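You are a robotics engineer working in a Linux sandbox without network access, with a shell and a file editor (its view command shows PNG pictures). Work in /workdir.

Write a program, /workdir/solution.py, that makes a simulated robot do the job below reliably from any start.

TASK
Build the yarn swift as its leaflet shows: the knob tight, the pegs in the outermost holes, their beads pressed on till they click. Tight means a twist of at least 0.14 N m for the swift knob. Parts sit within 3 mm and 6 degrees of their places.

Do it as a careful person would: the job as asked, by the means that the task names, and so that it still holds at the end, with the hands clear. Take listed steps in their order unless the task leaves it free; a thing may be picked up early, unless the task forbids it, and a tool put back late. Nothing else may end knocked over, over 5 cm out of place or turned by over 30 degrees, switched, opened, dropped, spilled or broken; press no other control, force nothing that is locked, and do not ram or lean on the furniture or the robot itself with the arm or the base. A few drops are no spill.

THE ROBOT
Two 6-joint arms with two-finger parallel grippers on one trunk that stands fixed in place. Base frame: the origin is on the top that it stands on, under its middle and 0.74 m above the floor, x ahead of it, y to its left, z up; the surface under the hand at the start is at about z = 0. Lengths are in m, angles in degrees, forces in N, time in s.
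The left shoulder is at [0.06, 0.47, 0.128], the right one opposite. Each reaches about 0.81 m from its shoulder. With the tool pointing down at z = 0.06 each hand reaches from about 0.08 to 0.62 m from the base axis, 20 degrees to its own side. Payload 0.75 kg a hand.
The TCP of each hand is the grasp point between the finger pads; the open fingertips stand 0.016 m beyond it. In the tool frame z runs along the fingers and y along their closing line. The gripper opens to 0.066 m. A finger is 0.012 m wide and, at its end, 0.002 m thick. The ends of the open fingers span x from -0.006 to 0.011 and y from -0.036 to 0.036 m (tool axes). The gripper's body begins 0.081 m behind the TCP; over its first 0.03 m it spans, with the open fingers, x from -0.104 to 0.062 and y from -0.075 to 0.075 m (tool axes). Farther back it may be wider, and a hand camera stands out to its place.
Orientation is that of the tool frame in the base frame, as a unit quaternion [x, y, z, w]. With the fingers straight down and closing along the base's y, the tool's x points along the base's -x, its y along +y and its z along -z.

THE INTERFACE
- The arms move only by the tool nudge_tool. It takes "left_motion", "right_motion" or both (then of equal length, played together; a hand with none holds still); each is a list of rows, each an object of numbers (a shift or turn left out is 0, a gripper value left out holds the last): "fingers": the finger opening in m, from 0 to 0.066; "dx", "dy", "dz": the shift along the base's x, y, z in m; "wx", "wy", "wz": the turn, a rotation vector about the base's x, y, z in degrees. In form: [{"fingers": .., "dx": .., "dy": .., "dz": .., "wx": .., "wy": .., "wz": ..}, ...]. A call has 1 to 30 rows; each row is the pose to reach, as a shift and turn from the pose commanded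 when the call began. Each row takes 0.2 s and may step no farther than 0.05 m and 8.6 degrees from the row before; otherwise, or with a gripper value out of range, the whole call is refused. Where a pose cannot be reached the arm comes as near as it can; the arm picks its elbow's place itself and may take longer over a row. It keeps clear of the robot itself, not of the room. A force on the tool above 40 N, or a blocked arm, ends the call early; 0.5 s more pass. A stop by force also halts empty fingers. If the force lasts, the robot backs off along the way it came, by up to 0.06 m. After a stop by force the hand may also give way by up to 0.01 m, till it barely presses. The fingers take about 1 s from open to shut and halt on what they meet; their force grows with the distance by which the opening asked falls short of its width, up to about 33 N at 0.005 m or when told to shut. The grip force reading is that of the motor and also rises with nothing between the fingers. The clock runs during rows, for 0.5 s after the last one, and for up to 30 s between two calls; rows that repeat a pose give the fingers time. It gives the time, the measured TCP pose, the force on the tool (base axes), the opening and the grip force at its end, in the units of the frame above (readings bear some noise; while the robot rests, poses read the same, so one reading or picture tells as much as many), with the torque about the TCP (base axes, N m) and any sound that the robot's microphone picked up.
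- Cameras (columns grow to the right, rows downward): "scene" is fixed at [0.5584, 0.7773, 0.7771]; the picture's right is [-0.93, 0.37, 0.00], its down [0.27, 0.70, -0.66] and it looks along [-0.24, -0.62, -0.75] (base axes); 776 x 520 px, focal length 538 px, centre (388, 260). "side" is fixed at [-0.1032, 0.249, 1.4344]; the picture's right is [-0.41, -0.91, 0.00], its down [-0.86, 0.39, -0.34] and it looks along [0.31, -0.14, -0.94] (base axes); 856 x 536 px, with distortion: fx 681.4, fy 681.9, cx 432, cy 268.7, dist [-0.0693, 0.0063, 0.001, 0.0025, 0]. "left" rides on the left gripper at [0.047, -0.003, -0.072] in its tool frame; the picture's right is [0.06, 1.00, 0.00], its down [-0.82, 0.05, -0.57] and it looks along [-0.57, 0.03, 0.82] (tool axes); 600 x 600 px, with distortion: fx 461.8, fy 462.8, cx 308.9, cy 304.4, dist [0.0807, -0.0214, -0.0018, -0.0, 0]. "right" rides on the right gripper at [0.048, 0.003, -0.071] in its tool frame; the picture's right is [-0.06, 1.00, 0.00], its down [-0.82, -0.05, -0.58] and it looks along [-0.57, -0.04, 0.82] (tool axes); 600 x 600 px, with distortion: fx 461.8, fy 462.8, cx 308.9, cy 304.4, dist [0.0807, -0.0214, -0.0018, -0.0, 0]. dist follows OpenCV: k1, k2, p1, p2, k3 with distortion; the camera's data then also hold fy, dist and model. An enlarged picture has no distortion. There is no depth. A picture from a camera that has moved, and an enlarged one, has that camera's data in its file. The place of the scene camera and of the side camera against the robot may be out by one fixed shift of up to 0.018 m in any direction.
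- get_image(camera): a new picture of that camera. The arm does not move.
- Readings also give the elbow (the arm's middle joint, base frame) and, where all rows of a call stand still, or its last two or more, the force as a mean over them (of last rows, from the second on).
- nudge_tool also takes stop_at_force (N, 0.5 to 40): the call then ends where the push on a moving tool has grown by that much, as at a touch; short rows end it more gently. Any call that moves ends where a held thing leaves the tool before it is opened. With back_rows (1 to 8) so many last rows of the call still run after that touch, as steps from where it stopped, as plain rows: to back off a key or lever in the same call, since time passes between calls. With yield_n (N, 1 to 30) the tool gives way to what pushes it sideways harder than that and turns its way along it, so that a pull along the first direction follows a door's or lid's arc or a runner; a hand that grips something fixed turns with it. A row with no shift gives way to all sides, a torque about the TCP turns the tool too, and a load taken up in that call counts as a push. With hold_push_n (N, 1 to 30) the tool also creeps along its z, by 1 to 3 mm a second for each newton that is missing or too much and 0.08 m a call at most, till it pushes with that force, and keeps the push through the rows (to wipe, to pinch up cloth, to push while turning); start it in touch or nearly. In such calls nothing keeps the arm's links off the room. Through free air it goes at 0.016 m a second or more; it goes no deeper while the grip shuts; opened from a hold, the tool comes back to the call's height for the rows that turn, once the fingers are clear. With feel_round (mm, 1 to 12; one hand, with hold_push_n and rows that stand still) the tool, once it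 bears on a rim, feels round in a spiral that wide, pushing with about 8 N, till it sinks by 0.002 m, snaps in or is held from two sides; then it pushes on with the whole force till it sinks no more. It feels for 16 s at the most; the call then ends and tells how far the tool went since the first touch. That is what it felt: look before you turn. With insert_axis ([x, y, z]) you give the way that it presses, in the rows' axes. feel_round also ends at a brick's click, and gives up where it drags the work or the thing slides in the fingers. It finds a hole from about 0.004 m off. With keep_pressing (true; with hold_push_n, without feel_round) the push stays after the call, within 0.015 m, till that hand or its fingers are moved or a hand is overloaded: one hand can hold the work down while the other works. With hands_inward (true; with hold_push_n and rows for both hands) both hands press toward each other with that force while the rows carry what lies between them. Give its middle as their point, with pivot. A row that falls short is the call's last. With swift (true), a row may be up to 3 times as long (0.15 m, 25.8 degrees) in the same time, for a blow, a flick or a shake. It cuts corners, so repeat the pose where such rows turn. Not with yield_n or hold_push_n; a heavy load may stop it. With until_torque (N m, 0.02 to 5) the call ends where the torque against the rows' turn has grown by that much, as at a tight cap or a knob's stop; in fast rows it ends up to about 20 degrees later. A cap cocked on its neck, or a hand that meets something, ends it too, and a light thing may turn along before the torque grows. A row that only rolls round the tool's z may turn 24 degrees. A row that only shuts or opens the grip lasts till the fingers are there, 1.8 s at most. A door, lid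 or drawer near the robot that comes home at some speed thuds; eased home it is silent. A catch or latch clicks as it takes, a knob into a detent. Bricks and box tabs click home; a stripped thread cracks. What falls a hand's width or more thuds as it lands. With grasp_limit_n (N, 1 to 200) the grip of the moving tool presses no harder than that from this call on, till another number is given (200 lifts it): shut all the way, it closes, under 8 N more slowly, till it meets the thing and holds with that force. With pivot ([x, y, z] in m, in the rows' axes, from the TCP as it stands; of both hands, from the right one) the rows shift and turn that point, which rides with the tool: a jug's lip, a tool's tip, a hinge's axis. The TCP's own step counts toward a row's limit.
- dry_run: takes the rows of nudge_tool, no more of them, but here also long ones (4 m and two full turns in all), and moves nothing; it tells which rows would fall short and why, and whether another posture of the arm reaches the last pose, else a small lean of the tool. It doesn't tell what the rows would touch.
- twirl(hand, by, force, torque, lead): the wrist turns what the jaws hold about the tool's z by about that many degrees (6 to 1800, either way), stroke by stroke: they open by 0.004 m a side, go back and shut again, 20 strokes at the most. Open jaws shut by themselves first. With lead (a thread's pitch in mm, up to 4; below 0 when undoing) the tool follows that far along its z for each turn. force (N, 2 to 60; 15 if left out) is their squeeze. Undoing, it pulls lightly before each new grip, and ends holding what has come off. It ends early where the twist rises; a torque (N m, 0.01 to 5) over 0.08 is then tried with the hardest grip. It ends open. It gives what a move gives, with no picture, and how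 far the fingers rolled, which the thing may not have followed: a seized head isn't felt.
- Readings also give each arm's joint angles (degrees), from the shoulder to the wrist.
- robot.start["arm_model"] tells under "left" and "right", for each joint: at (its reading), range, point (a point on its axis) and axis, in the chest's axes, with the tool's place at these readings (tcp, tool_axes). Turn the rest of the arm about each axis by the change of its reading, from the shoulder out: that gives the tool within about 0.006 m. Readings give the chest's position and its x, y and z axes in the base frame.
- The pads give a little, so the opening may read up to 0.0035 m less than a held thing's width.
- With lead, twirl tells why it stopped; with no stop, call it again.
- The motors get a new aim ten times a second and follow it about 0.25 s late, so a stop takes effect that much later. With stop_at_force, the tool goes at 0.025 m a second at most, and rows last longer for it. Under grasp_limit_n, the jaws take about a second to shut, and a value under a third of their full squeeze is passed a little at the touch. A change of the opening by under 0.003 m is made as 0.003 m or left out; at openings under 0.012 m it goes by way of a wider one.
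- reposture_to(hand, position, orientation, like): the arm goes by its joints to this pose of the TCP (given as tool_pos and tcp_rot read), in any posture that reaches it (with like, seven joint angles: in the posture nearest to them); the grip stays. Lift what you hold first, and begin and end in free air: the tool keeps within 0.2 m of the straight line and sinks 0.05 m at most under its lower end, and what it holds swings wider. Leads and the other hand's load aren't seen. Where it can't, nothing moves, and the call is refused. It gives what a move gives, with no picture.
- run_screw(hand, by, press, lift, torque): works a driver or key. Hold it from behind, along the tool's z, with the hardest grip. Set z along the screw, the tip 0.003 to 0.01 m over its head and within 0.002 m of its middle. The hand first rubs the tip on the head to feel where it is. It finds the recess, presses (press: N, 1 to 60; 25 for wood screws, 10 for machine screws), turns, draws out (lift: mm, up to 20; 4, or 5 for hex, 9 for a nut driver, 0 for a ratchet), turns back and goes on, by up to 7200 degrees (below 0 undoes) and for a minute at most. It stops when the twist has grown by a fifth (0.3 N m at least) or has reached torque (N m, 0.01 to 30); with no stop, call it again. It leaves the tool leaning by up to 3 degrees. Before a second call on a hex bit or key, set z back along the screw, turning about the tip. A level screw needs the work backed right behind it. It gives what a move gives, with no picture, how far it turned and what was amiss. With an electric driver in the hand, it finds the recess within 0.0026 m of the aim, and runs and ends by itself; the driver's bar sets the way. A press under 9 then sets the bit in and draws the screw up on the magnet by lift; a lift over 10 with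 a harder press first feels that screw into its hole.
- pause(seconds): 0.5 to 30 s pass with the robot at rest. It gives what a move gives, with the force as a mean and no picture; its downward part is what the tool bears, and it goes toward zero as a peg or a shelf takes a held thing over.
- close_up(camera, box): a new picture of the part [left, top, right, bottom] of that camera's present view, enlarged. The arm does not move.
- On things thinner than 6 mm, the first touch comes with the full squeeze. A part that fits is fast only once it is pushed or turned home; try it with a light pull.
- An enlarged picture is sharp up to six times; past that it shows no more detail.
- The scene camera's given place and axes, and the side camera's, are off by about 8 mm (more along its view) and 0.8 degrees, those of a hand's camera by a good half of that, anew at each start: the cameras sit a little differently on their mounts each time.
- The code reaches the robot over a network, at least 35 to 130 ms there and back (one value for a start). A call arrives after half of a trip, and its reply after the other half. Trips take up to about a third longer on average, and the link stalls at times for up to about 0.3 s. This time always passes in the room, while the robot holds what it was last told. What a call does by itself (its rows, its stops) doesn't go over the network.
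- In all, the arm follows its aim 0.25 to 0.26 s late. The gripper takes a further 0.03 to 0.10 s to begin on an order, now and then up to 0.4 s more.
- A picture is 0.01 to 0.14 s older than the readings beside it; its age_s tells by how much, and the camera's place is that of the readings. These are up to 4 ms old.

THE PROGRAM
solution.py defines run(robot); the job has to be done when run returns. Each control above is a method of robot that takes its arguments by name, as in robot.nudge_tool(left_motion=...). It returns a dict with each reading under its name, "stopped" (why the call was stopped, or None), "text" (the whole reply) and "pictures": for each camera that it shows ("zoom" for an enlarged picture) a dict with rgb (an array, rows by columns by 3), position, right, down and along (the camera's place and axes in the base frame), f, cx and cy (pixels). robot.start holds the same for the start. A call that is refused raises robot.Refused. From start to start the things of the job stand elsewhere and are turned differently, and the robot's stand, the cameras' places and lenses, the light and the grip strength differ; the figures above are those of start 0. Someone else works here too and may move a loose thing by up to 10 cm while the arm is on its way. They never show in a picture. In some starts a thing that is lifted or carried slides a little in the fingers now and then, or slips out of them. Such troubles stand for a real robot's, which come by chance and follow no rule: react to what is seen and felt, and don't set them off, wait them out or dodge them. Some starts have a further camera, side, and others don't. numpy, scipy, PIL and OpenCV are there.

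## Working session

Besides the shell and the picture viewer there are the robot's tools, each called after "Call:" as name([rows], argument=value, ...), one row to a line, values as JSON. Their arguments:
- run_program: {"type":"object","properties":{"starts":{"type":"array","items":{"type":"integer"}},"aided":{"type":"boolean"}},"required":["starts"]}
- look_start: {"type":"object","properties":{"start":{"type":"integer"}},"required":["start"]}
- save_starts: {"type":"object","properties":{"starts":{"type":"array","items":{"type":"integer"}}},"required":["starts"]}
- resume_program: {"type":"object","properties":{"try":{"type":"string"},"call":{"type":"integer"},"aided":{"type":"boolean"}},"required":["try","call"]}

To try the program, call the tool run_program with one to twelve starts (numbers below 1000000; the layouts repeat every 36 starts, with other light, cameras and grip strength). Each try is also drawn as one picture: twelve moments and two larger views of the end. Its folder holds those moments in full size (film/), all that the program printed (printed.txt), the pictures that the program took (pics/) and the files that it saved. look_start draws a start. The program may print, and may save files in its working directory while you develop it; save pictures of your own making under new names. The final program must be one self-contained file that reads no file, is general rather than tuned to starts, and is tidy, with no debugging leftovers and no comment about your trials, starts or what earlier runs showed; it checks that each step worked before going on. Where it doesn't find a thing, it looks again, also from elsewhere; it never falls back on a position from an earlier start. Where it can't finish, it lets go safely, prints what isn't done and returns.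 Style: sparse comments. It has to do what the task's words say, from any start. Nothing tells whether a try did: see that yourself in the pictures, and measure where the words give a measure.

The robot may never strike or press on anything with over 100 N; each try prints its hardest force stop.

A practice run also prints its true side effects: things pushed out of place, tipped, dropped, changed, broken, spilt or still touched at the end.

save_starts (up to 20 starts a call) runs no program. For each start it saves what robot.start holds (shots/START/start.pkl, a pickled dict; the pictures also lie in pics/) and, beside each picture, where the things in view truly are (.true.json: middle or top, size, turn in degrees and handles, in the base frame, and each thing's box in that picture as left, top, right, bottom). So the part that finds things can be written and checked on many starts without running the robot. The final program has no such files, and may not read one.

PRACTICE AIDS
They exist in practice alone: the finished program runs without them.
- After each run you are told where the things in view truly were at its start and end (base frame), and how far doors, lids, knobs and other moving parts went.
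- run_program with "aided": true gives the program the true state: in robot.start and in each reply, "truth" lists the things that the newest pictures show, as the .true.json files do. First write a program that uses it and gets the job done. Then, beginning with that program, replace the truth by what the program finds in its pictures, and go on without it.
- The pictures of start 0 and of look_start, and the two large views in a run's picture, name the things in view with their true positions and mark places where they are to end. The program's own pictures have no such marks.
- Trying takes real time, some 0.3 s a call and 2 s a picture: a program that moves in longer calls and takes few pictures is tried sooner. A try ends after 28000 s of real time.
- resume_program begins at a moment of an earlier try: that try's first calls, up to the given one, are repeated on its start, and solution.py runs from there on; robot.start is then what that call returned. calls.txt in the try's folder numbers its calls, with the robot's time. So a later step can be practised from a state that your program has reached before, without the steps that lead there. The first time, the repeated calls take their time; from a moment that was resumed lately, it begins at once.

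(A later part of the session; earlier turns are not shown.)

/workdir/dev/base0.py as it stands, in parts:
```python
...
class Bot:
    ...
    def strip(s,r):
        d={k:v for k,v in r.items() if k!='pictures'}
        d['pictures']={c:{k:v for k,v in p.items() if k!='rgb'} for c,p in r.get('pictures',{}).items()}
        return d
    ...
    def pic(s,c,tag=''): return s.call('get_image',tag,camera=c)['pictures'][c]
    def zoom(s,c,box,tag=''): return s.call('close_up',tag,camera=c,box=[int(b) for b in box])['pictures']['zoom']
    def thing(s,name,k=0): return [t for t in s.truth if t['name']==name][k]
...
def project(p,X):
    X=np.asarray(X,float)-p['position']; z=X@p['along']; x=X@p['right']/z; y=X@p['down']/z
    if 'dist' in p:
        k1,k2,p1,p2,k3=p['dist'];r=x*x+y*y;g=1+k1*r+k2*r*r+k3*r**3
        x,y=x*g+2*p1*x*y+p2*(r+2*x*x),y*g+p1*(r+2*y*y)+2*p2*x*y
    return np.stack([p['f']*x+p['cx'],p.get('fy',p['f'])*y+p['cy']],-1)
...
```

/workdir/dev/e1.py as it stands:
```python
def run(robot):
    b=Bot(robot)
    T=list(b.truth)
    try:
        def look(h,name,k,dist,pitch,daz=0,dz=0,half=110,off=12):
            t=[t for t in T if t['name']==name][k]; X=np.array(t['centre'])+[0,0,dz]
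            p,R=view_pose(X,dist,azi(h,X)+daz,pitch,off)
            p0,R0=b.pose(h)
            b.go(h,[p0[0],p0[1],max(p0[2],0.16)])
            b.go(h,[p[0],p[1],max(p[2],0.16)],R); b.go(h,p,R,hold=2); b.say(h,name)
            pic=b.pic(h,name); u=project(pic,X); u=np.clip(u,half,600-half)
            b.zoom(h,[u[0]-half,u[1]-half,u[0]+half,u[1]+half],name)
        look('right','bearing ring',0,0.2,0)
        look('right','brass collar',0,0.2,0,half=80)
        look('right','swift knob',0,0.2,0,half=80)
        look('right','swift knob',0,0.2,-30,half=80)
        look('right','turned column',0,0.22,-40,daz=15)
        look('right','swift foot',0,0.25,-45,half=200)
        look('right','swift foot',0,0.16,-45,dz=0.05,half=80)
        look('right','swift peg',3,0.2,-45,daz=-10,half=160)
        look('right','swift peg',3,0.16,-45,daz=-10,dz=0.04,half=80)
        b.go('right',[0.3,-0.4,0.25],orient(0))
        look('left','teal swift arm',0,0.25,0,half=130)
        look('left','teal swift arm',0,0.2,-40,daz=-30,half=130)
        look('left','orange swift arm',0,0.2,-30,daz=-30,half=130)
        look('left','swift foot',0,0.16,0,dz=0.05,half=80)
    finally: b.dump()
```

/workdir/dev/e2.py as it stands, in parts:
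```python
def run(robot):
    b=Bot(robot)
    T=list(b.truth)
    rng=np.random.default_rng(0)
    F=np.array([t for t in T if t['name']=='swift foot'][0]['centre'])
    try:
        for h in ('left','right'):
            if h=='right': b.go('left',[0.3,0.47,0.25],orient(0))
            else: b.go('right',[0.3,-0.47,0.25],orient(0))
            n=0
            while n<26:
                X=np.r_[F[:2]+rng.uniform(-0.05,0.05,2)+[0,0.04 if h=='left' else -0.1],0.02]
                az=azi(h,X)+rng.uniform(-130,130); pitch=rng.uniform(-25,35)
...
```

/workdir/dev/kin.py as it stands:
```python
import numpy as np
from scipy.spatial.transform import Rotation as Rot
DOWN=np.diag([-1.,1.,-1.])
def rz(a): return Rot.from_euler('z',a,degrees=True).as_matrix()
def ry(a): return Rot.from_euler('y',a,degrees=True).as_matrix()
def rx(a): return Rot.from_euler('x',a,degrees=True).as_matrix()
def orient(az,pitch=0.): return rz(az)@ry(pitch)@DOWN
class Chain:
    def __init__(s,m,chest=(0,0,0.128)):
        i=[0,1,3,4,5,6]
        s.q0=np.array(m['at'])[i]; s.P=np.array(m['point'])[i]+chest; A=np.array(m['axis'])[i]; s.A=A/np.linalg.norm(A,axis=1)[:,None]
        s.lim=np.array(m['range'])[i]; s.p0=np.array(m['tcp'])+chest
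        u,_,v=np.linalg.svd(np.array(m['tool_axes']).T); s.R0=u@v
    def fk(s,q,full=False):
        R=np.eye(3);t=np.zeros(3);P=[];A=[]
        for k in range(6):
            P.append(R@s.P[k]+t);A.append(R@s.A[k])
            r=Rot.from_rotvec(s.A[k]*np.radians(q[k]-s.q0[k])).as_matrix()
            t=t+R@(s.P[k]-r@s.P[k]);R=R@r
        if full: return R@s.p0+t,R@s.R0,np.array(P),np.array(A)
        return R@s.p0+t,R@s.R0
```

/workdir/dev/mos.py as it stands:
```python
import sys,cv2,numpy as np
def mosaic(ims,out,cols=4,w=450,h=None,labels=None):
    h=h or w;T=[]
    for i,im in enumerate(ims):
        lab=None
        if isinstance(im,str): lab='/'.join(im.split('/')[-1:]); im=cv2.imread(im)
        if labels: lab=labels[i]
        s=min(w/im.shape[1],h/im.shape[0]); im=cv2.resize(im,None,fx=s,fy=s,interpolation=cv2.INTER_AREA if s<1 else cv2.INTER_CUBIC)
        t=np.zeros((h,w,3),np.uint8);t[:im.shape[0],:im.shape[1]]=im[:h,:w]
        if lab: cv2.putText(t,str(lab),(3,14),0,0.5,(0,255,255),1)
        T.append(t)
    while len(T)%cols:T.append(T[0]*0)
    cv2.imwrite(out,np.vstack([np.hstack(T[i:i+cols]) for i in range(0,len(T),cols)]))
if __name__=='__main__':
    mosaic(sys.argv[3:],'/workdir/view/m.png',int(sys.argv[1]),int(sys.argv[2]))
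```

View /workdir/view/m.png

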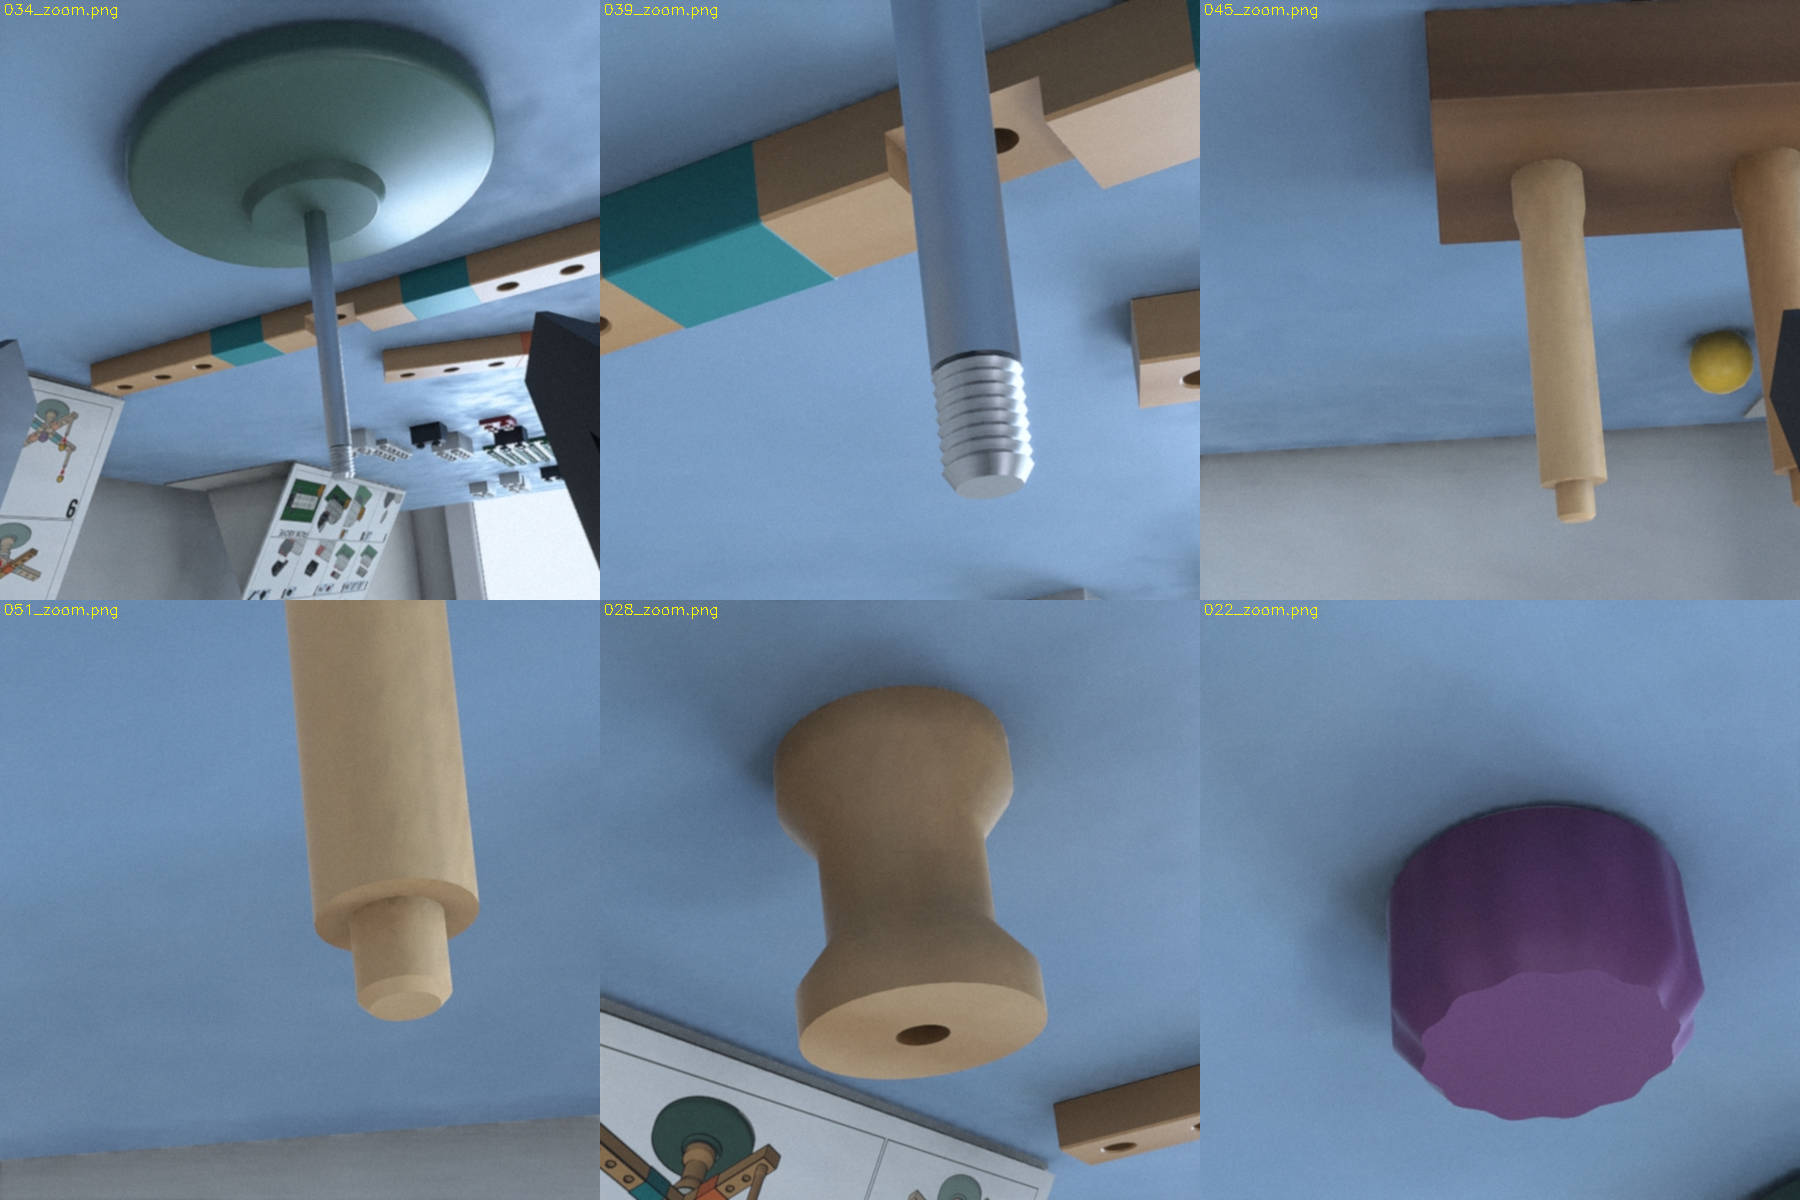

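```bash
cd /workdir; cat >> dev/kin.py <<'E'
SH={'left':np.array([.06,.47,.128]),'right':np.array([.06,-.47,.128])}
L1=np.hypot(.0596,.3);A1=np.arctan2(.0596,.3);L2=.3;L3=.1998
def fk(h,q,full=False):
    s=-1 if h=='left' else 1
    R1=rz(s*q[0]);R2=R1@ry(q[1]);E=SH[h]+R2@[.0596,0,.3];R3=R2@ry(q[2]);W=E+R3@[0,0,L2]
    R4=R3@rz(s*q[3]);R5=R4@ry(q[4]);R6=R5@rz(s*q[5]);p=W+R6[:,2]*L3
    if full: return p,R6,np.array([SH[h],SH[h],E,W,W,W]),np.array([s*R1[:,2],R2[:,1],R3[:,1],s*R4[:,2],R5[:,1],s*R6[:,2]])
    return p,R6
def ik(h,p,R):
    s=-1 if h=='left' else 1
    w=p-R[:,2]*L3-SH[h];a=np.degrees(np.arctan2(w[1],w[0]));r=np.hypot(w[0],w[1]);d=np.linalg.norm(w)
    c=np.clip((d*d-L1*L1-L2*L2)/(2*L1*L2),-1,1);e=np.arccos(c)
    q2=np.degrees(np.arctan2(r,w[2])-np.arctan2(L2*np.sin(e),L1+L2*np.cos(e))-A1);q3=np.degrees(e+A1)
    M=(rz(a)@ry(q2+q3)).T@R
    return np.array([s*a,q2,q3,s*np.degrees(np.arctan2(M[1,2],M[0,2])),np.degrees(np.arccos(np.clip(M[2,2],-1,1))),s*np.degrees(np.arctan2(M[2,1],-M[2,0]))])
def jac(h,q):
    p,R,P,A=fk(h,q,True)
    return np.vstack([np.cross(A,p-P).T,A.T])
E
cat > dev/a1.py <<'E'
import sys;sys.path.insert(0,'/workdir/dev')
from kin import *
import pickle
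np.set_printoptions(precision=2,suppress=True,linewidth=200)
LOG=pickle.load(open('/workdir/runs/005_start1/log.pkl','rb'))
h=sys.argv[1]
d=LOG[0][2];pc=np.array(d[h+'_tool_pos']);Rc=Rot.from_quat(d[h+'_tcp_rot']).as_matrix()
qp=ik(h,pc,Rc);qcp=qp
for name,kw,d,tag in LOG:
    if name=='nudge_tool' and h+'_motion' in kw:
        r=kw[h+'_motion'][-1];pc=pc+[r['dx'],r['dy'],r['dz']];Rc=Rot.from_rotvec([r['wx'],r['wy'],r['wz']],degrees=True).as_matrix()@Rc
        p=np.array(d[h+'_tool_pos']);R=Rot.from_quat(d[h+'_tcp_rot']).as_matrix()
        q=np.array(d[h+'_joint angles'])[[0,1,3,4,5,6]];qc=ik(h,pc,Rc);qm=ik(h,p,R)
        tau=jac(h,qm).T@np.r_[d[h+'_wrist_force'],d[h+'_wrist_torque']]
        print(d['n'],'dqc',qc-qcp,'dq',qm-qp,'e',qc-qm,'tau',tau,[k for k in d if 'reach' in k])
        qp=qm;qcp=qc
E
python3 dev/a1.py left | cut -c1-200
```

```text
3 dqc [ 61.56  47.22 -52.97   7.43   8.29  63.85] dq [ 61.95  48.5  -54.44   6.56   9.49  64.03] e [-0.39 -1.28  1.46  0.88 -1.2  -0.18] tau [ 0.05  1.97  3.87 -0.18  3.13 -0.07] []
6 dqc [  8.42 -36.2   62.39  -7.61 -36.63 -50.91] dq [  8.02 -37.01  64.36  -6.93 -38.29 -50.39] e [ 0.01 -0.48 -0.5   0.2   0.46 -0.71] tau [-0.26 -0.53 -3.41  0.02 -1.88  0.14] []
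10 dqc [-12.88  13.04 -22.16  13.93   8.19 104.97] dq [-12.19  13.18 -22.68  13.11   9.81 104.27] e [-0.68 -0.61  0.02  1.02 -1.15 -0.01] tau [ 0.95  0.94  3.5  -0.1   2.29 -0.1 ] []
14 dqc [-10.7   14.4   -7.82  18.9    5.34 -35.97] dq [-10.64  14.15  -7.53  18.75   4.36 -34.84] e [-0.74 -0.36 -0.26  1.16 -0.17 -1.14] tau [ 1.25  0.33  2.61 -0.28  1.94  0.13] []
17 dqc [ 22.89  -9.48   7.5  -33.2   -5.97 -54.82] dq [ 22.12  -8.59   7.17 -32.2   -6.22 -55.35] e [ 0.02 -1.26  0.06  0.16  0.08 -0.61] tau [-0.43 -0.42 -3.68 -0.12 -2.54  0.15] []
20 dqc [ 13.5  -14.39  17.53 -15.77 -12.43  26.34] dq [ 13.9  -14.7   17.35 -16.19 -11.92  26.07] e [-0.38 -0.94  0.25  0.58 -0.43 -0.34] tau [ 0.09 -0.63 -3.53 -0.49 -2.01 -0.09] []
24 dqc [ -12.95   32.09  -43.72    6.77   23.24 -159.3 ] dq [ -13.33   31.83  -43.61    8.51   23.96 -159.66] e [ 0.   -0.68  0.13 -1.16 -1.15  0.03] tau [-0.04  1.95  4.25  0.4   2.99  0.11] []
32 dqc [  5.5  -24.08  25.46 -16.62 -10.86  -4.79] dq [  4.71 -22.65  23.54 -16.36 -10.18  -5.32] e [ 0.79 -2.11  2.06 -1.42 -1.83  0.56] tau [ 0.5  -0.31 -3.2  -0.35 -2.31  0.1 ] []
37 dqc [ 5.06  2.32 15.58 -1.51 -9.98 19.69] dq [  5.06   0.24  16.84  -1.83 -10.76  18.8 ] e [ 0.79 -0.03  0.8  -1.1  -1.06  1.45] tau [-0.06 -1.67 -1.8  -0.47 -0.29 -0.1 ] []
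41 dqc [-36.17   1.67  -2.9   44.46   4.87  -4.55] dq [-35.67   2.13  -1.96  44.     4.32  -3.26] e [ 0.3  -0.48 -0.15 -0.65 -0.51  0.16] tau [ 0.82  0.49  2.23 -0.04  1.25  0.11] []
45 dqc [ 33.36   9.32 -19.89 -30.88   5.5   -9.04] dq [ 33.01   9.73 -20.55 -30.45   6.24  -9.15] e [ 0.65 -0.9   0.51 -1.07 -1.26  0.28] tau [-0.78  0.47  2.6   0.08  2.03  0.1 ] []
48 dqc [  1.03  -1.33  10.24 -13.86   0.06  26.55] dq [  1.14  -0.95  10.08 -13.65  -0.6   25.78] e [ 0.53 -1.27  0.66 -1.28 -0.6   1.05] tau [ 0.32  0.01 -2.63 -0.45 -2.17 -0.12] []
52 dqc [-37.62 -23.37  14.01  39.86  -0.85   7.55] dq [-37.47 -23.77  14.06  39.34  -0.75   8.28] e [ 0.38 -0.87  0.61 -0.77 -0.69  0.32] tau [-0.11  0.13 -2.72  0.25 -2.04  0.05] []
55 dqc [ 27.91  44.05 -65.08 -28.84  25.51 -24.21] dq [ 27.89  44.   -65.02 -28.39  25.61 -23.72] e [ 0.4  -0.82  0.55 -1.21 -0.78 -0.16] tau [-1.24  1.89  3.52 -0.03  3.47  0.07] []
58 dqc [-10.5  -19.66  30.62  11.82 -13.27 -21.09] dq [-10.13 -18.57  30.45  11.38 -13.   -21.14] e [ 0.03 -1.91  0.71 -0.77 -1.05 -0.11] tau [ 0.36 -0.79 -3.84  0.01 -2.94  0.17] []
61 dqc [ 20.98  -3.11  18.72 -14.11 -18.33  13.24] dq [ 20.57  -4.38  18.05 -13.71 -17.89  12.17] e [ 0.44 -0.64  1.39 -1.18 -1.49  0.95] tau [ 0.04 -0.78 -0.53 -0.06  0.01 -0.09] []
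66 dqc [ -8.13  10.9  -19.78   2.59  17.06  19.89] dq [ -7.8   10.6  -18.19   2.36  16.04  20.04] e [ 0.1  -0.34 -0.21 -0.95 -0.47  0.8 ] tau [-0.27  1.5   3.81  0.29  2.58 -0.12] []
71 dqc [  2.07 -13.45   9.41  -1.29  -2.11 -17.92] dq [  1.78 -11.61   7.45  -1.17  -0.92 -17.15] e [ 0.4  -2.18  1.74 -1.06 -1.65  0.03] tau [ 0.26 -0.08 -1.92 -0.1  -1.66  0.14] []
74 dqc [-12.13   8.63   2.29  17.8   -8.79  -5.41] dq [-11.72   7.04   3.13  17.41  -9.08  -5.24] e [-0.01 -0.59  0.9  -0.67 -1.36 -0.13] tau [ 0.02 -0.3   1.26 -0.02  1.26  0.12] []
77 dqc [  8.09  -0.82 -13.52 -18.52  16.38  15.54] dq [  7.27  -0.49 -12.03 -17.94  15.42  14.65] e [ 0.81 -0.93 -0.59 -1.25 -0.4   0.77] tau [-0.93  1.72  2.31  0.07  0.98 -0.13] []
81 dqc [-0.23  1.57  3.21 16.47 -3.1  84.82] dq [ 0.35  1.68  2.85 15.04 -3.79 85.53] e [ 0.23 -1.03 -0.23  0.19  0.29  0.06] tau [-0.3  -0.43 -3.61 -0.28 -2.88 -0.08] []
84 dqc [ -8.46  12.57 -29.18  17.64   9.67 118.46] dq [ -7.57  14.55 -33.85  17.19  13.07 119.22] e [-0.66 -3.02  4.44  0.64 -3.11 -0.71] tau [ 0.05 -0.46 -0.7   0.04 -0.61 -0.09] []
88 dqc [-19.93   7.72   6.3   20.34   4.77 -40.22] dq [-19.93   5.15  10.64  20.07   1.93 -39.57] e [-0.67 -0.45  0.11  0.91 -0.27 -1.36] tau [ 1.88  1.5   3.38 -0.36  3.16  0.14] []
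91 dqc [ 34.08 -23.44  25.47 -33.5  -15.94  -3.02] dq [ 33.79 -22.84  25.41 -33.3  -15.6   -4.37] e [-0.37 -1.05  0.16  0.71 -0.61 -0.01] tau [ 0.24  0.2  -2.63  0.18 -2.44 -0.14] []
94 dqc [ -29.9   -14.58   19.87   11.35   -5.43 -149.79] dq [ -30.45  -14.89   20.12   12.62   -5.51 -149.48] e [ 0.18 -0.74 -0.09 -0.55 -0.53 -0.32] tau [ 0.88  0.73  3.22 -0.09  1.8   0.12] []
97 dqc [ 30.84  14.73 -14.03 -16.71  -0.8  131.43] dq [ 31.11  14.22 -13.42 -17.6   -1.5  131.05] e [-0.09 -0.23 -0.7   0.34  0.17  0.06] tau [-0.67  1.43  3.6  -0.14  2.1  -0.14] []
99 dqc [ -8.7   15.38 -25.72   3.98  10.83 -51.41] dq [ -8.68  15.03 -24.83   4.44  10.07 -50.9 ] e [-0.1   0.13 -1.59 -0.12  0.92 -0.45] tau [ 0.05  1.93  4.13 -0.06  3.23  0.17] []
100 dqc [  0.14  -2.81  15.09  -0.94 -12.63  -0.6 ] dq [  0.02  -1.51  14.23  -0.79 -12.2   -0.61] e [ 0.02 -1.17 -0.73 -0.27  0.49 -0.44] tau [-0.22 -0.71 -4.26  0.06 -3.48  0.14] []
102 dqc [-0.11  0.1  -0.17  0.    0.07 -0.11] dq [-0.04 -0.08  0.11  0.09 -0.1  -0.2 ] e [-0.04 -0.99 -1.01 -0.37  0.65 -0.34] tau [-0.04 -0.22 -2.66  0.12 -2.32  0.12] []
104 dqc [-0.11  0.1  -0.17  0.    0.07 -0.11] dq [ 0.    0.   -0.02 -0.    0.02 -0.16] e [-0.15 -0.89 -1.15 -0.36  0.7  -0.29] tau [-0.18  0.02 -2.72  0.08 -2.5   0.13] []
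106 dqc [-0.11  0.1  -0.17  0.    0.07 -0.11] dq [-0.   -0.02  0.02 -0.    0.   -0.  ] e [-0.25 -0.77 -1.34 -0.36  0.76 -0.39] tau [ 0.48  0.62 -1.08  0.32 -1.3   0.13] []
108 dqc [-0.11  0.1  -0.17  0.    0.07 -0.11] dq [-0.12 -0.06  0.08 -0.07 -0.12 -0.21] e [-0.24 -0.61 -1.59 -0.3   0.95 -0.28] tau [-0.15  0.82  0.57  0.08  0.03  0.15] []
110 dqc [-0.1   0.1  -0.17  0.    0.07 -0.1 ] dq [-0.04  0.07 -0.16  0.06  0.18 -0.04] e [-0.3  -0.58 -1.61 -0.36  0.84 -0.35] tau [0.96 1.74 1.63 0.46 0.46 0.09] []
112 dqc [ 0.1  -0.1   0.17 -0.   -0.07  0.1 ] dq [ 0.01 -0.07  0.09 -0.06 -0.11 -0.05] e [-0.21 -0.6  -1.52 -0.3   0.87 -0.19] tau [0.33 1.61 1.72 0.25 0.62 0.12] []
114 dqc [ 0.11 -0.1   0.17 -0.   -0.07  0.11] dq [ 0.02 -0.05  0.05 -0.06 -0.09  0.08] e [-0.12 -0.65 -1.4  -0.23  0.9  -0.17] tau [ 0.08 -0.09 -1.68  0.1  -1.42  0.04] []
116 dqc [ 0.11 -0.1   0.17 -0.   -0.07  0.11] dq [-0.    0.06 -0.1  -0.    0.04 -0.  ] e [-0.02 -0.81 -1.14 -0.24  0.79 -0.06] tau [ 0.15 -0.61 -3.17  0.17 -2.54  0.03] []
118 dqc [ 0.11 -0.1   0.17 -0.   -0.07  0.11] dq [-0.   -0.02  0.04 -0.   -0.02 -0.  ] e [ 0.09 -0.89 -1.01 -0.24  0.74  0.05] tau [ 0.14 -0.44 -2.92  0.12 -2.4  -0.  ] []
120 dqc [ 0.11 -0.1   0.17 -0.   -0.07  0.11] dq [-0.   -0.02  0.14 -0.   -0.11 -0.  ] e [ 0.2  -0.96 -0.98 -0.24  0.79  0.16] tau [ 0.13 -1.44 -4.27  0.08 -3.09 -0.02] []
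122 dqc [ 0.11 -0.1   0.16 -0.   -0.07  0.11] dq [-0.01 -0.02  0.18  0.06 -0.07 -0.01] e [ 0.32 -1.05 -1.   -0.3   0.79  0.27] tau [-0.03 -0.93 -4.08  0.05 -3.18 -0.08] []
124 dqc [ 0.11 -0.1   0.16 -0.   -0.07  0.11] dq [ 0.01 -0.03  0.04  0.   -0.    0.01] e [ 0.42 -1.11 -0.87 -0.3   0.73  0.37] tau [-0.48 -0.32 -2.68 -0.16 -2.32 -0.11] []
126 dqc [ 0.11 -0.1   0.16 -0.   -0.06  0.11] dq [ 0.15 -0.36  0.57  0.   -0.21  0.15] e [ 0.37 -0.85 -1.27 -0.31  0.87  0.32] tau [-0.77 -0.77 -4.26 -0.3  -3.43 -0.12] []
128 dqc [-0.11  0.1  -0.16  0.    0.06 -0.11] dq [ 0.01  0.02 -0.04  0.06  0.11  0.01] e [ 0.25 -0.77 -1.4  -0.37  0.83  0.2 ] tau [-0.23  1.14 -0.09 -0.04 -0.81 -0.07] []
130 dqc [-0.11  0.1  -0.16  0.    0.07 -0.11] dq [-0.01 -0.07  0.06 -0.    0.01 -0.01] e [ 0.16 -0.6  -1.62 -0.37  0.88  0.11] tau [-0.34  1.52  1.16 -0.06  0.14  0.03] []
132 dqc [-0.11  0.1  -0.16  0.    0.07 -0.11] dq [ 0.02 -0.01 -0.03 -0.1   0.11  0.02] e [ 0.03 -0.49 -1.75 -0.27  0.84 -0.02] tau [0.5  2.19 2.37 0.29 0.86 0.04] []
134 dqc [-0.04 -0.24  0.39  0.   -0.16 -0.04] dq [-0.03  0.09 -0.2   0.03 -0.06 -0.03] e [ 0.01 -0.82 -1.16 -0.3   0.73 -0.03] tau [-0.15 -0.37 -3.11  0.03 -2.57  0.05] []
136 dqc [-0.04 -0.23  0.39  0.   -0.16 -0.04] dq [-0.   -0.13  0.34 -0.   -0.21 -0.  ] e [-0.03 -0.92 -1.11 -0.3   0.78 -0.08] tau [ 0.56 -1.11 -4.36  0.35 -3.32  0.09] []
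138 dqc [-0.04 -0.23  0.39  0.   -0.15 -0.04] dq [-0.01 -0.05  0.   -0.    0.05 -0.01] e [-0.07 -1.11 -0.72 -0.3   0.58 -0.11] tau [ 0.27 -0.34 -4.04  0.18 -3.45  0.07] []
140 dqc [-0.04 -0.23  0.38  0.   -0.15 -0.04] dq [ 0.03 -0.03  0.03  0.   -0.    0.03] e [-0.14 -1.31 -0.37 -0.3   0.43 -0.19] tau [ 0.09 -0.95 -4.13  0.14 -3.21  0.09] []
142 dqc [-0.04 -0.23  0.38  0.   -0.15 -0.04] dq [-0.03 -0.35  0.72 -0.   -0.37 -0.03] e [-0.16 -1.2  -0.7  -0.3   0.65 -0.2 ] tau [ 0.63 -0.5  -4.21  0.35 -3.47  0.15] []
144 dqc [ 0.04  0.23 -0.38 -0.    0.15  0.04] dq [ 0.02 -0.01  0.02 -0.1   0.05  0.03] e [-0.14 -0.95 -1.11 -0.21  0.74 -0.18] tau [ 0.51  0.8   0.36  0.32 -0.18  0.1 ] []
146 dqc [ 0.04  0.23 -0.38 -0.    0.15  0.04] dq [-0.   -0.02  0.   -0.    0.02 -0.  ] e [-0.09 -0.7  -1.49 -0.21  0.88 -0.13] tau [ 0.28  1.15  0.25  0.19 -0.5   0.08] []
148 dqc [ 0.04  0.23 -0.39 -0.    0.15  0.04] dq [ 0.   -0.   -0.06  0.    0.06  0.  ] e [-0.04 -0.46 -1.82 -0.21  0.97 -0.09] tau [-0.38  1.64  2.41 -0.11  1.22  0.01] []
150 dqc [ 0.04  0.23 -0.39 -0.    0.16  0.04] dq [ 0.01  0.02 -0.75 -0.03  0.47  0.01] e [-0.01 -0.25 -1.47 -0.18  0.66 -0.05] tau [-0.18  1.71  3.22  0.01  1.94  0.04] []
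152 dqc [ 0.04  0.24 -0.39 -0.    0.16  0.04] dq [-0.02 -0.09 -0.15  0.06 -0.07 -0.02] e [ 0.05  0.08 -1.71 -0.24  0.89  0.  ] tau [-0.53  1.8   3.93 -0.19  2.53 -0.03] []
154 dqc [ 0.04  0.24 -0.4  -0.    0.16  0.04] dq [ 0.    0.   -0.04  0.    0.04  0.  ] e [ 0.09  0.32 -2.07 -0.24  1.01  0.05] tau [-0.18  1.56  3.63 -0.02  2.4  -0.01] []
156 dqc [ 0.04  0.24 -0.4  -0.    0.16  0.04] dq [-0.01  0.16 -0.77  0.03  0.45 -0.  ] e [ 0.14  0.39 -1.7  -0.27  0.73  0.1 ] tau [-0.03  1.53  4.25  0.03  3.   -0.05] []
158 dqc [ 0.04  0.24 -0.41 -0.    0.16  0.04] dq [-0.01  0.16 -0.08 -0.   -0.08 -0.01] e [ 0.19  0.47 -2.02 -0.27  0.97  0.14] tau [ 0.08  2.02  4.58  0.04  3.08 -0.07] []
160 dqc [-0.04 -0.24  0.41  0.   -0.16 -0.04] dq [-0.    0.06 -0.11  0.    0.06 -0.  ] e [ 0.15  0.17 -1.5  -0.27  0.75  0.1 ] tau [-0.14 -0.33  0.65 -0.04  0.85 -0.04] []
162 dqc [-0.04 -0.24  0.4   0.   -0.16 -0.04] dq [ 0.01  0.04 -0.06 -0.06 -0.07  0.01] e [ 0.1  -0.11 -1.04 -0.21  0.66  0.05] tau [-0.36 -0.79 -1.91 -0.11 -1.24 -0.02] []
164 dqc [-0.04 -0.24  0.4   0.   -0.16 -0.04] dq [ 0.   -0.03  0.3   0.06 -0.17  0.  ] e [ 0.05 -0.32 -0.94 -0.27  0.67  0.  ] tau [-0.33 -0.99 -2.8  -0.08 -1.95  0.03] []
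166 dqc [ 0.    0.01 -0.21 -0.    0.2  -0.  ] dq [ 0.03 -0.02  0.12 -0.03  0.05  0.03] e [ 0.02 -0.29 -1.27 -0.24  0.82 -0.03] tau [ 0.21  0.57  0.81  0.09  0.34 -0.01] []
168 dqc [ 0.    0.01 -0.21 -0.    0.2  -0.  ] dq [-0.01 -0.09  0.09 -0.03  0.16 -0.01] e [ 0.02 -0.19 -1.57 -0.21  0.86 -0.03] tau [-0.21  1.64  2.77 -0.08  1.54 -0.01] []
170 dqc [ 0.    0.01 -0.21 -0.    0.2  -0.  ] dq [-0.01  0.03 -0.09 -0.    0.06 -0.01] e [ 0.03 -0.21 -1.69 -0.21  1.   -0.02] tau [ 0.01  0.66  0.61  0.02  0.19 -0.  ] []
172 dqc [ 0.    0.01 -0.21 -0.    0.2  -0.  ] dq [ 0.01  0.06 -0.12 -0.03  0.22  0.01] e [ 0.02 -0.26 -1.78 -0.18  0.98 -0.03] tau [0.13 1.33 1.64 0.07 0.7  0.04] []
174 dqc [ 0.    0.01 -0.21 -0.    0.2  -0.  ] dq [-0.02  0.01 -0.15  0.03  0.39 -0.01] e [ 0.03 -0.26 -1.84 -0.21  0.79 -0.02] tau [-0.12  2.17  2.91 -0.07  1.42  0.03] []
176 dqc [ 0.   -0.01  0.21  0.   -0.2   0.  ] dq [ 0.    0.   -0.04  0.    0.04  0.  ] e [ 0.03 -0.27 -1.59 -0.21  0.55 -0.02] tau [-0.08  1.47  2.14  0.02  1.21 -0.03] []
178 dqc [ 0.   -0.01  0.21  0.   -0.2   0.  ] dq [ 0.   -0.01 -0.02  0.   -0.38  0.  ] e [ 0.03 -0.27 -1.35 -0.21  0.73 -0.02] tau [-0.32 -0.65 -1.76 -0.09 -1.2  -0.04] []
180 dqc [ 0.   -0.01  0.21  0.   -0.2   0.  ] dq [ 0.   -0.02  0.1  -0.03 -0.33 -0.  ] e [ 0.03 -0.26 -1.24 -0.18  0.85 -0.02] tau [ 0.25 -1.28 -3.16  0.16 -2.17 -0.01] []
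182 dqc [ 0.   -0.01  0.21  0.   -0.2   0.  ] dq [0. 0. 0. 0. 0. 0.] e [ 0.03 -0.27 -1.03 -0.18  0.66 -0.02] tau [ 0.12 -0.88 -1.48  0.09 -0.87 -0.01] []
184 dqc [ 0.   -0.01  0.21  0.   -0.2   0.  ] dq [-0.   -0.02  0.04 -0.   -0.02 -0.  ] e [ 0.03 -0.26 -0.86 -0.18  0.47 -0.01] tau [-0.63 -0.39 -1.06 -0.19 -0.75  0.02] []
186 dqc [ 0.   -0.01  0.21  0.   -0.2   0.  ] dq [-0.01 -0.    0.03  0.03 -0.18 -0.01] e [ 0.04 -0.26 -0.68 -0.21  0.46 -0.  ] tau [-0.06 -0.38 -0.69  0.   -0.35  0.02] []
188 dqc [ 0.   -0.01  0.2   0.   -0.2   0.  ] dq [-0.02  0.03  0.09  0.03 -0.27 -0.02] e [ 0.06 -0.3  -0.57 -0.24  0.54  0.02] tau [-0.05 -1.4  -2.4  -0.02 -1.35 -0.01] []
190 dqc [ 0.   -0.01  0.2   0.   -0.2   0.  ] dq [ 0.01  0.05  0.27 -0.03 -0.17  0.01] e [ 0.05 -0.36 -0.63 -0.21  0.51  0.01] tau [ 0.58 -1.06 -2.61  0.22 -1.74 -0.03] []
192 dqc [ 0.    0.01 -0.2  -0.    0.2  -0.  ] dq [-0.   -0.02  0.08  0.   -0.05 -0.  ] e [ 0.06 -0.33 -0.92 -0.21  0.76  0.01] tau [-0.03 -1.41 -2.62  0.01 -1.56  0.01] []
194 dqc [ 0.    0.01 -0.2  -0.    0.2  -0.  ] dq [ 0.03 -0.02  0.01 -0.03  0.17  0.03] e [ 0.02 -0.3  -1.13 -0.18  0.79 -0.02] tau [ 0.21  0.07 -0.73  0.09 -0.77  0.01] []
196 dqc [ 0.    0.01 -0.21 -0.    0.2  -0.  ] dq [0. 0. 0. 0. 0. 0.] e [ 0.02 -0.3  -1.33 -0.18  0.98 -0.02] tau [ 0.01  0.11 -0.76  0.03 -0.83  0.04] []
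198 dqc [  0.     1.92 -12.9   -0.    10.98  -0.02] dq [ -0.04   1.11 -11.91   0.03  10.64  -0.02] e [ 0.07  0.52 -2.33 -0.21  1.32 -0.02] tau [ 0.16  2.02  4.31  0.09  3.23 -0.04] []
199 dqc [-66.87 -54.22  61.78  -0.1   -7.49   0.96] dq [-66.22 -53.92  59.53  -0.22  -5.78   1.34] e [-0.58  0.21 -0.09 -0.1  -0.38 -0.4 ] tau [ 0.25  0.29 -0.35  0.22 -0.56  0.07] []
```

```bash
cd /workdir; cat > dev/vis0.py <<'E'
import numpy as np, cv2, pickle, glob, json
from scipy.spatial.transform import Rotation as Rot
from scipy.optimize import least_squares
np.set_printoptions(precision=4,suppress=True,linewidth=200)
def unit(v): return v/np.linalg.norm(v,axis=-1,keepdims=True)
def rotv(w): return Rot.from_rotvec(w).as_matrix()
class View:
    def __init__(s,pic):
        s.rgb=pic['rgb'];s.p=np.array(pic['position'],float)
        u,_,v=np.linalg.svd(np.array([pic['right'],pic['down'],pic['along']]).T);s.R=u@v
        s.p0,s.R0=s.p.copy(),s.R.copy()
        s.f=np.array([pic['f'],pic.get('fy',pic['f'])]);s.c=np.array([pic['cx'],pic['cy']])-.5;s.k=np.array(pic.get('dist',np.zeros(5)),float)
        g=cv2.GaussianBlur(s.rgb.astype(np.float32),(0,0),.8)
        l=np.log(g+12);m=l.mean(2)
        s.feat=np.dstack([m,1.5*(l[...,0]-l[...,2]),2*(l[...,1]-.5*(l[...,0]+l[...,2]))]).astype(np.float32)
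    def pix(s,C):
        z=np.maximum(C[...,2],1e-3);x,y=C[...,0]/z,C[...,1]/z;k1,k2,p1,p2,k3=s.k
        r=np.minimum(x*x+y*y,1.5);g=1+r*(k1+r*(k2+r*k3))
        return np.stack([x*g+2*p1*x*y+p2*(r+2*x*x),y*g+p1*(r+2*y*y)+2*p2*x*y],-1)*s.f+s.c
    def project(s,X): return s.pix((X-s.p)@s.R)
    def ray(s,u):
        K=np.array([[s.f[0],0,s.c[0]],[0,s.f[1],s.c[1]],[0,0,1]])
        n=cv2.undistortPoints(np.array(u,float).reshape(-1,1,2),K,s.k).reshape(np.shape(u))
        return unit(np.concatenate([n,np.ones(n.shape[:-1]+(1,))],-1))@s.R.T
    def sample(s,u):
        u=u.astype(np.float32);return cv2.remap(s.feat,u[...,0],u[...,1],cv2.INTER_LINEAR,borderMode=cv2.BORDER_REPLICATE)
    def edges(s,u,n,L):
        t=np.arange(-L-1,L+1.01,.5);tan=n[:,::-1]*[1,-1]
        P=sum(s.sample(u[:,None]+t[:,None]*n[:,None]+k*tan[:,None]) for k in(-1.5,0,1.5))/3
        g=np.linalg.norm(P[:,2:]-P[:,:-2],axis=2);t=t[1:-1]
        sc=np.where((g[:,1:-1]>=g[:,2:])&(g[:,1:-1]>=g[:,:-2]),np.sqrt(g[:,1:-1])*np.exp(-.5*(t[1:-1]/L)**2*1.5),0)
        i=sc.argmax(1)+1;r=np.arange(len(u));a,b,c=g[r,i-1],g[r,i],g[r,i+1]
        return t[i]+.25*(a-c)/np.minimum(a-2*b+c,-1e-6),np.where(sc.max(1)>0,b,0)
class Turned:
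    def __init__(s,prof): s.pr=np.array(prof,float)/1000
    def inside(s,X,m=3e-4):
        r=np.hypot(X[...,0],X[...,1]);z=X[...,2];o=np.zeros(r.shape,bool)
        for (r0,z0),(r1,z1) in zip(s.pr[:-1],s.pr[1:]):
            if z1>z0: o|=(z>=max(z0,s.pr[:,1].min()+m))&(z<=min(z1,s.pr[:,1].max()-m))&(r<r0+(r1-r0)*(z-z0)/(z1-z0)-m)
        return o
    def contour(s,c,step):
        """returns descriptors (vertex i, frac, angle, along)"""
        pr=s.pr;d=np.diff(pr,axis=0);N=unit(np.c_[d[:,1],-d[:,0]]);rho,pc=np.hypot(*c[:2]),np.arctan2(c[1],c[0]);D=[]
        for i in range(1,len(pr)):
            if pr[i,0]==0: continue
            n=int(np.clip(2*np.pi*pr[i,0]/step,16,200));a=pc+np.arange(n)*2*np.pi/n
            face=lambda j:N[j,0]*(rho*np.cos(a-pc)-pr[i,0])+N[j,1]*(c[2]-pr[i,1])>0
            f0=face(i-1);f1=face(i) if i<len(N) else ~f0
            sharp=i>=len(N) or N[i-1]@N[i]<.8
            convex=i>=len(N) or d[i-1,0]*d[i,1]-d[i-1,1]*d[i,0]>0
            keep=((f0!=f1)&convex)|(f0&f1&sharp)
            D+=[(i-1,1,x,0) for x in a[keep]]
        for j in range(len(N)):
            if abs(N[j,0])<1e-3 or d[j,1]<0: continue
            k=(N[j,0]*pr[j,0]-N[j,1]*(c[2]-pr[j,1]))/(N[j,0]*rho)
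            n=int(np.linalg.norm(d[j])/step)
            if abs(k)<1: D+=[(j,(m+.5)/n,pc+sg*np.arccos(k),1) for sg in(1,-1) for m in range(n)]
        return np.array(D).reshape(-1,4)
    def points(s,D):
        j=D[:,0].astype(int);d=s.pr[j+1]-s.pr[j];q=s.pr[j]+d*D[:,1:2];c,sn=np.cos(D[:,2]),np.sin(D[:,2])
        P=np.c_[q[:,0]*c,q[:,0]*sn,q[:,1]]
        T=np.where(D[:,3:]>0,unit(np.c_[d[:,0]*c,d[:,0]*sn,d[:,1]]),np.c_[-sn,c,0*c])
        return P,T
    def hidden(s,P,c):
        t=np.r_[np.linspace(.0008,.01,10),np.linspace(.012,.14,50)]
        return s.inside(P[:,None]+unit(c-P)[:,None]*t[:,None]).any(1)
def load(run):
    LOG=pickle.load(open(run+'/log.pkl','rb'));fs=sorted(f for f in glob.glob(run+'/pics/*.png') if not f.split('/')[-1].startswith('000_'))
    fs.sort(key=lambda f:int(f.split('/')[-1].split('_')[0]));out=[]
    L=[l for l in LOG[1:] if l[2]['pictures']]
    assert len(L)==len(fs),(len(L),len(fs))
    for (name,kw,d,tag),f in zip(L,fs):
        pic=dict(list(d['pictures'].values())[0]);pic['rgb']=cv2.imread(f)[:,:,::-1]
        v=View(pic);v.tag=tag;v.file=f;v.cam=kw['camera'];v.last=d['last'];v.zoom=name=='close_up';v.truth=d.get('truth');v.n=d['n'];out.append(v)
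    return LOG,out
E
cat > dev/g1.py <<'E'
import sys;sys.path.insert(0,'/workdir/dev')
from vis0 import *
from mos import mosaic
LOG,V=load('/workdir/runs/004_start1')
T=LOG[0][2]['truth']
Z={v.file.split('/')[-1][:3]:v for v in V if v.zoom}
def fitgeo(prof,g0,views,shifts,name,sg=1.5):
    X0=np.array([t for t in T if t['name']==name][-1]['centre']);X0[2]=0.009 if name=='swift peg' else 0
    g=np.array(g0,float)
    for v,(X,u) in zip(views,shifts):
        a=unit(X0+np.array(X)/1000-v.p);b=v.ray(u);v.R=rotv(np.cross(b,a))@v.R0
    x=np.zeros(6*len(views))
    R0=[v.R.copy() for v in views]
    def setv(x):
        for k,v in enumerate(views):
            r=rotv(x[6*k:6*k+3]);v.R=r@R0[k];v.p=X0+r@(v.p0-X0)+x[6*k+3:6*k+6]
    for L in (14,10,7,5,3,3,2):
        m=Turned(prof(*g));obs=[]
        for v in views:
            c=v.p-X0;D=m.contour(c,np.linalg.norm(c)/v.f[0]*5);P,Tn=m.points(D);u=v.project(P+X0)
            ok=~m.hidden(P,c)&(u>5).all(1)&(u<595).all(1);D,P,Tn,u=D[ok],P[ok],Tn[ok],u[ok]
            n=unit(v.project(P+X0+1e-4*Tn)-u)[:,::-1]*[1,-1];d,gm=v.edges(u,n,L)
            obs.append((D,u+n*d[:,None],n,np.clip(gm/.05,0,1)))
        def res(y):
            setv(y[:len(x)]);m=Turned(prof(*y[len(x):]))
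            r=[((v.project(m.points(D)[0]+X0)-u)*n).sum(1)*w for v,(D,u,n,w) in zip(views,obs)]
            return np.concatenate(r+[(y[:len(x)].reshape(-1,6)/[.03,.03,.03,.008,.008,.008]).ravel()*.5,(y[len(x):]-g0)/sg*.5])
        o=least_squares(res,np.r_[x,g],loss='cauchy',f_scale=max(.5,L/4),x_scale='jac');x,g=o.x[:len(x)],o.x[len(x):];setv(x)
    print(name,np.round(g,2),np.median(abs(o.fun)),np.round(x.reshape(-1,6)*[57,57,57,1e3,1e3,1e3],1).tolist())
    ims=[]
    for v,(D,u,n,w) in zip(views,obs):
        im=v.rgb[:,:,::-1].copy()
        for q in v.project(Turned(prof(*g)).points(D)[0]+X0): cv2.circle(im,(int(q[0]*16),int(q[1]*16)),12,(0,0,255),-1,cv2.LINE_AA,4)
        ims.append(im)
    return ims
ims=[]
ims+=fitgeo(lambda h,rh,c:[(0,0),(20,0),(20,h-c),(20-c,h),(rh,h),(rh,h-8)],[9,4.5,.7],[Z['005']],[((0,0,9),(280,361))],'bearing ring')
ims+=fitgeo(lambda h,rh,c:[(0,0),(12,0),(12,h-c),(12-c,h),(rh,h),(rh,h-8)],[9,4.5,.7],[Z['011']],[((0,0,9),(274,390))],'brass collar')
ims+=fitgeo(lambda a,b,r,c,d,rt,rh:[(0,0),(20,0),(20,a),(r,b),(r,c),(rt,d),(rt,50),(rh,50),(rh,20)],[10,17,13,36,43,19,4.5],[Z['028']],[((0,0,50),(322,434))],'turned column')
ims+=fitgeo(lambda a,r1,b,r2,c,r3,d,rs:[(0,0),(65,0),(65,a),(r1,b),(r2,c),(r3,d),(rs,d),(rs,116.5),(2.8,118),(0,118)],[8,62,11,23,17,20,24,4],[Z['034']],[((0,0,118),(343,476))],'swift foot')
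ims+=fitgeo(lambda a,b,r,c,rt,e,rc:[(0,11),(8,11),(8,a),(r,b),(r,c),(rt,c),(rt,e),(rc,89),(0,89)],[20,23,7,81,4,88,3],[Z['045'],Z['051']],[((0,0,89),(377,518)),((0,0,89),(406,405))],'swift peg')
mosaic(ims,'/workdir/view/m.png',3,600)
E
python3 dev/g1.py
```

```text
bearing ring [7.64 4.45 0.  ] 0.1736228951047698 [[1.5, -0.0, 0.0, 1.1, 1.2, -4.2]]
brass collar [ 9.06  4.44 30.99] 0.18465182164077534 [[0.5, 0.3, -0.0, 0.4, 0.9, -1.8]]
turned column [ 7.98 16.09 13.96 34.   42.24 20.03  4.22] 0.16394110469270984 [[1.8, 3.5, 3.7, -2.0, 3.9, -1.1]]
swift foot [ 9.47 62.03 11.   25.97 16.73 22.5  21.51  3.65] 0.30563018159214295 [[1.5, 2.8, -1.8, -6.2, 3.9, -0.7]]
swift peg [19.72 15.7   7.67 80.88  4.08 87.96  3.23] 0.15121043105826698 [[3.4, -1.5, 21.7, 6.1, 8.2, -1.0], [4.0, -3.1, -0.0, 9.9, 6.9, -1.6]]
```

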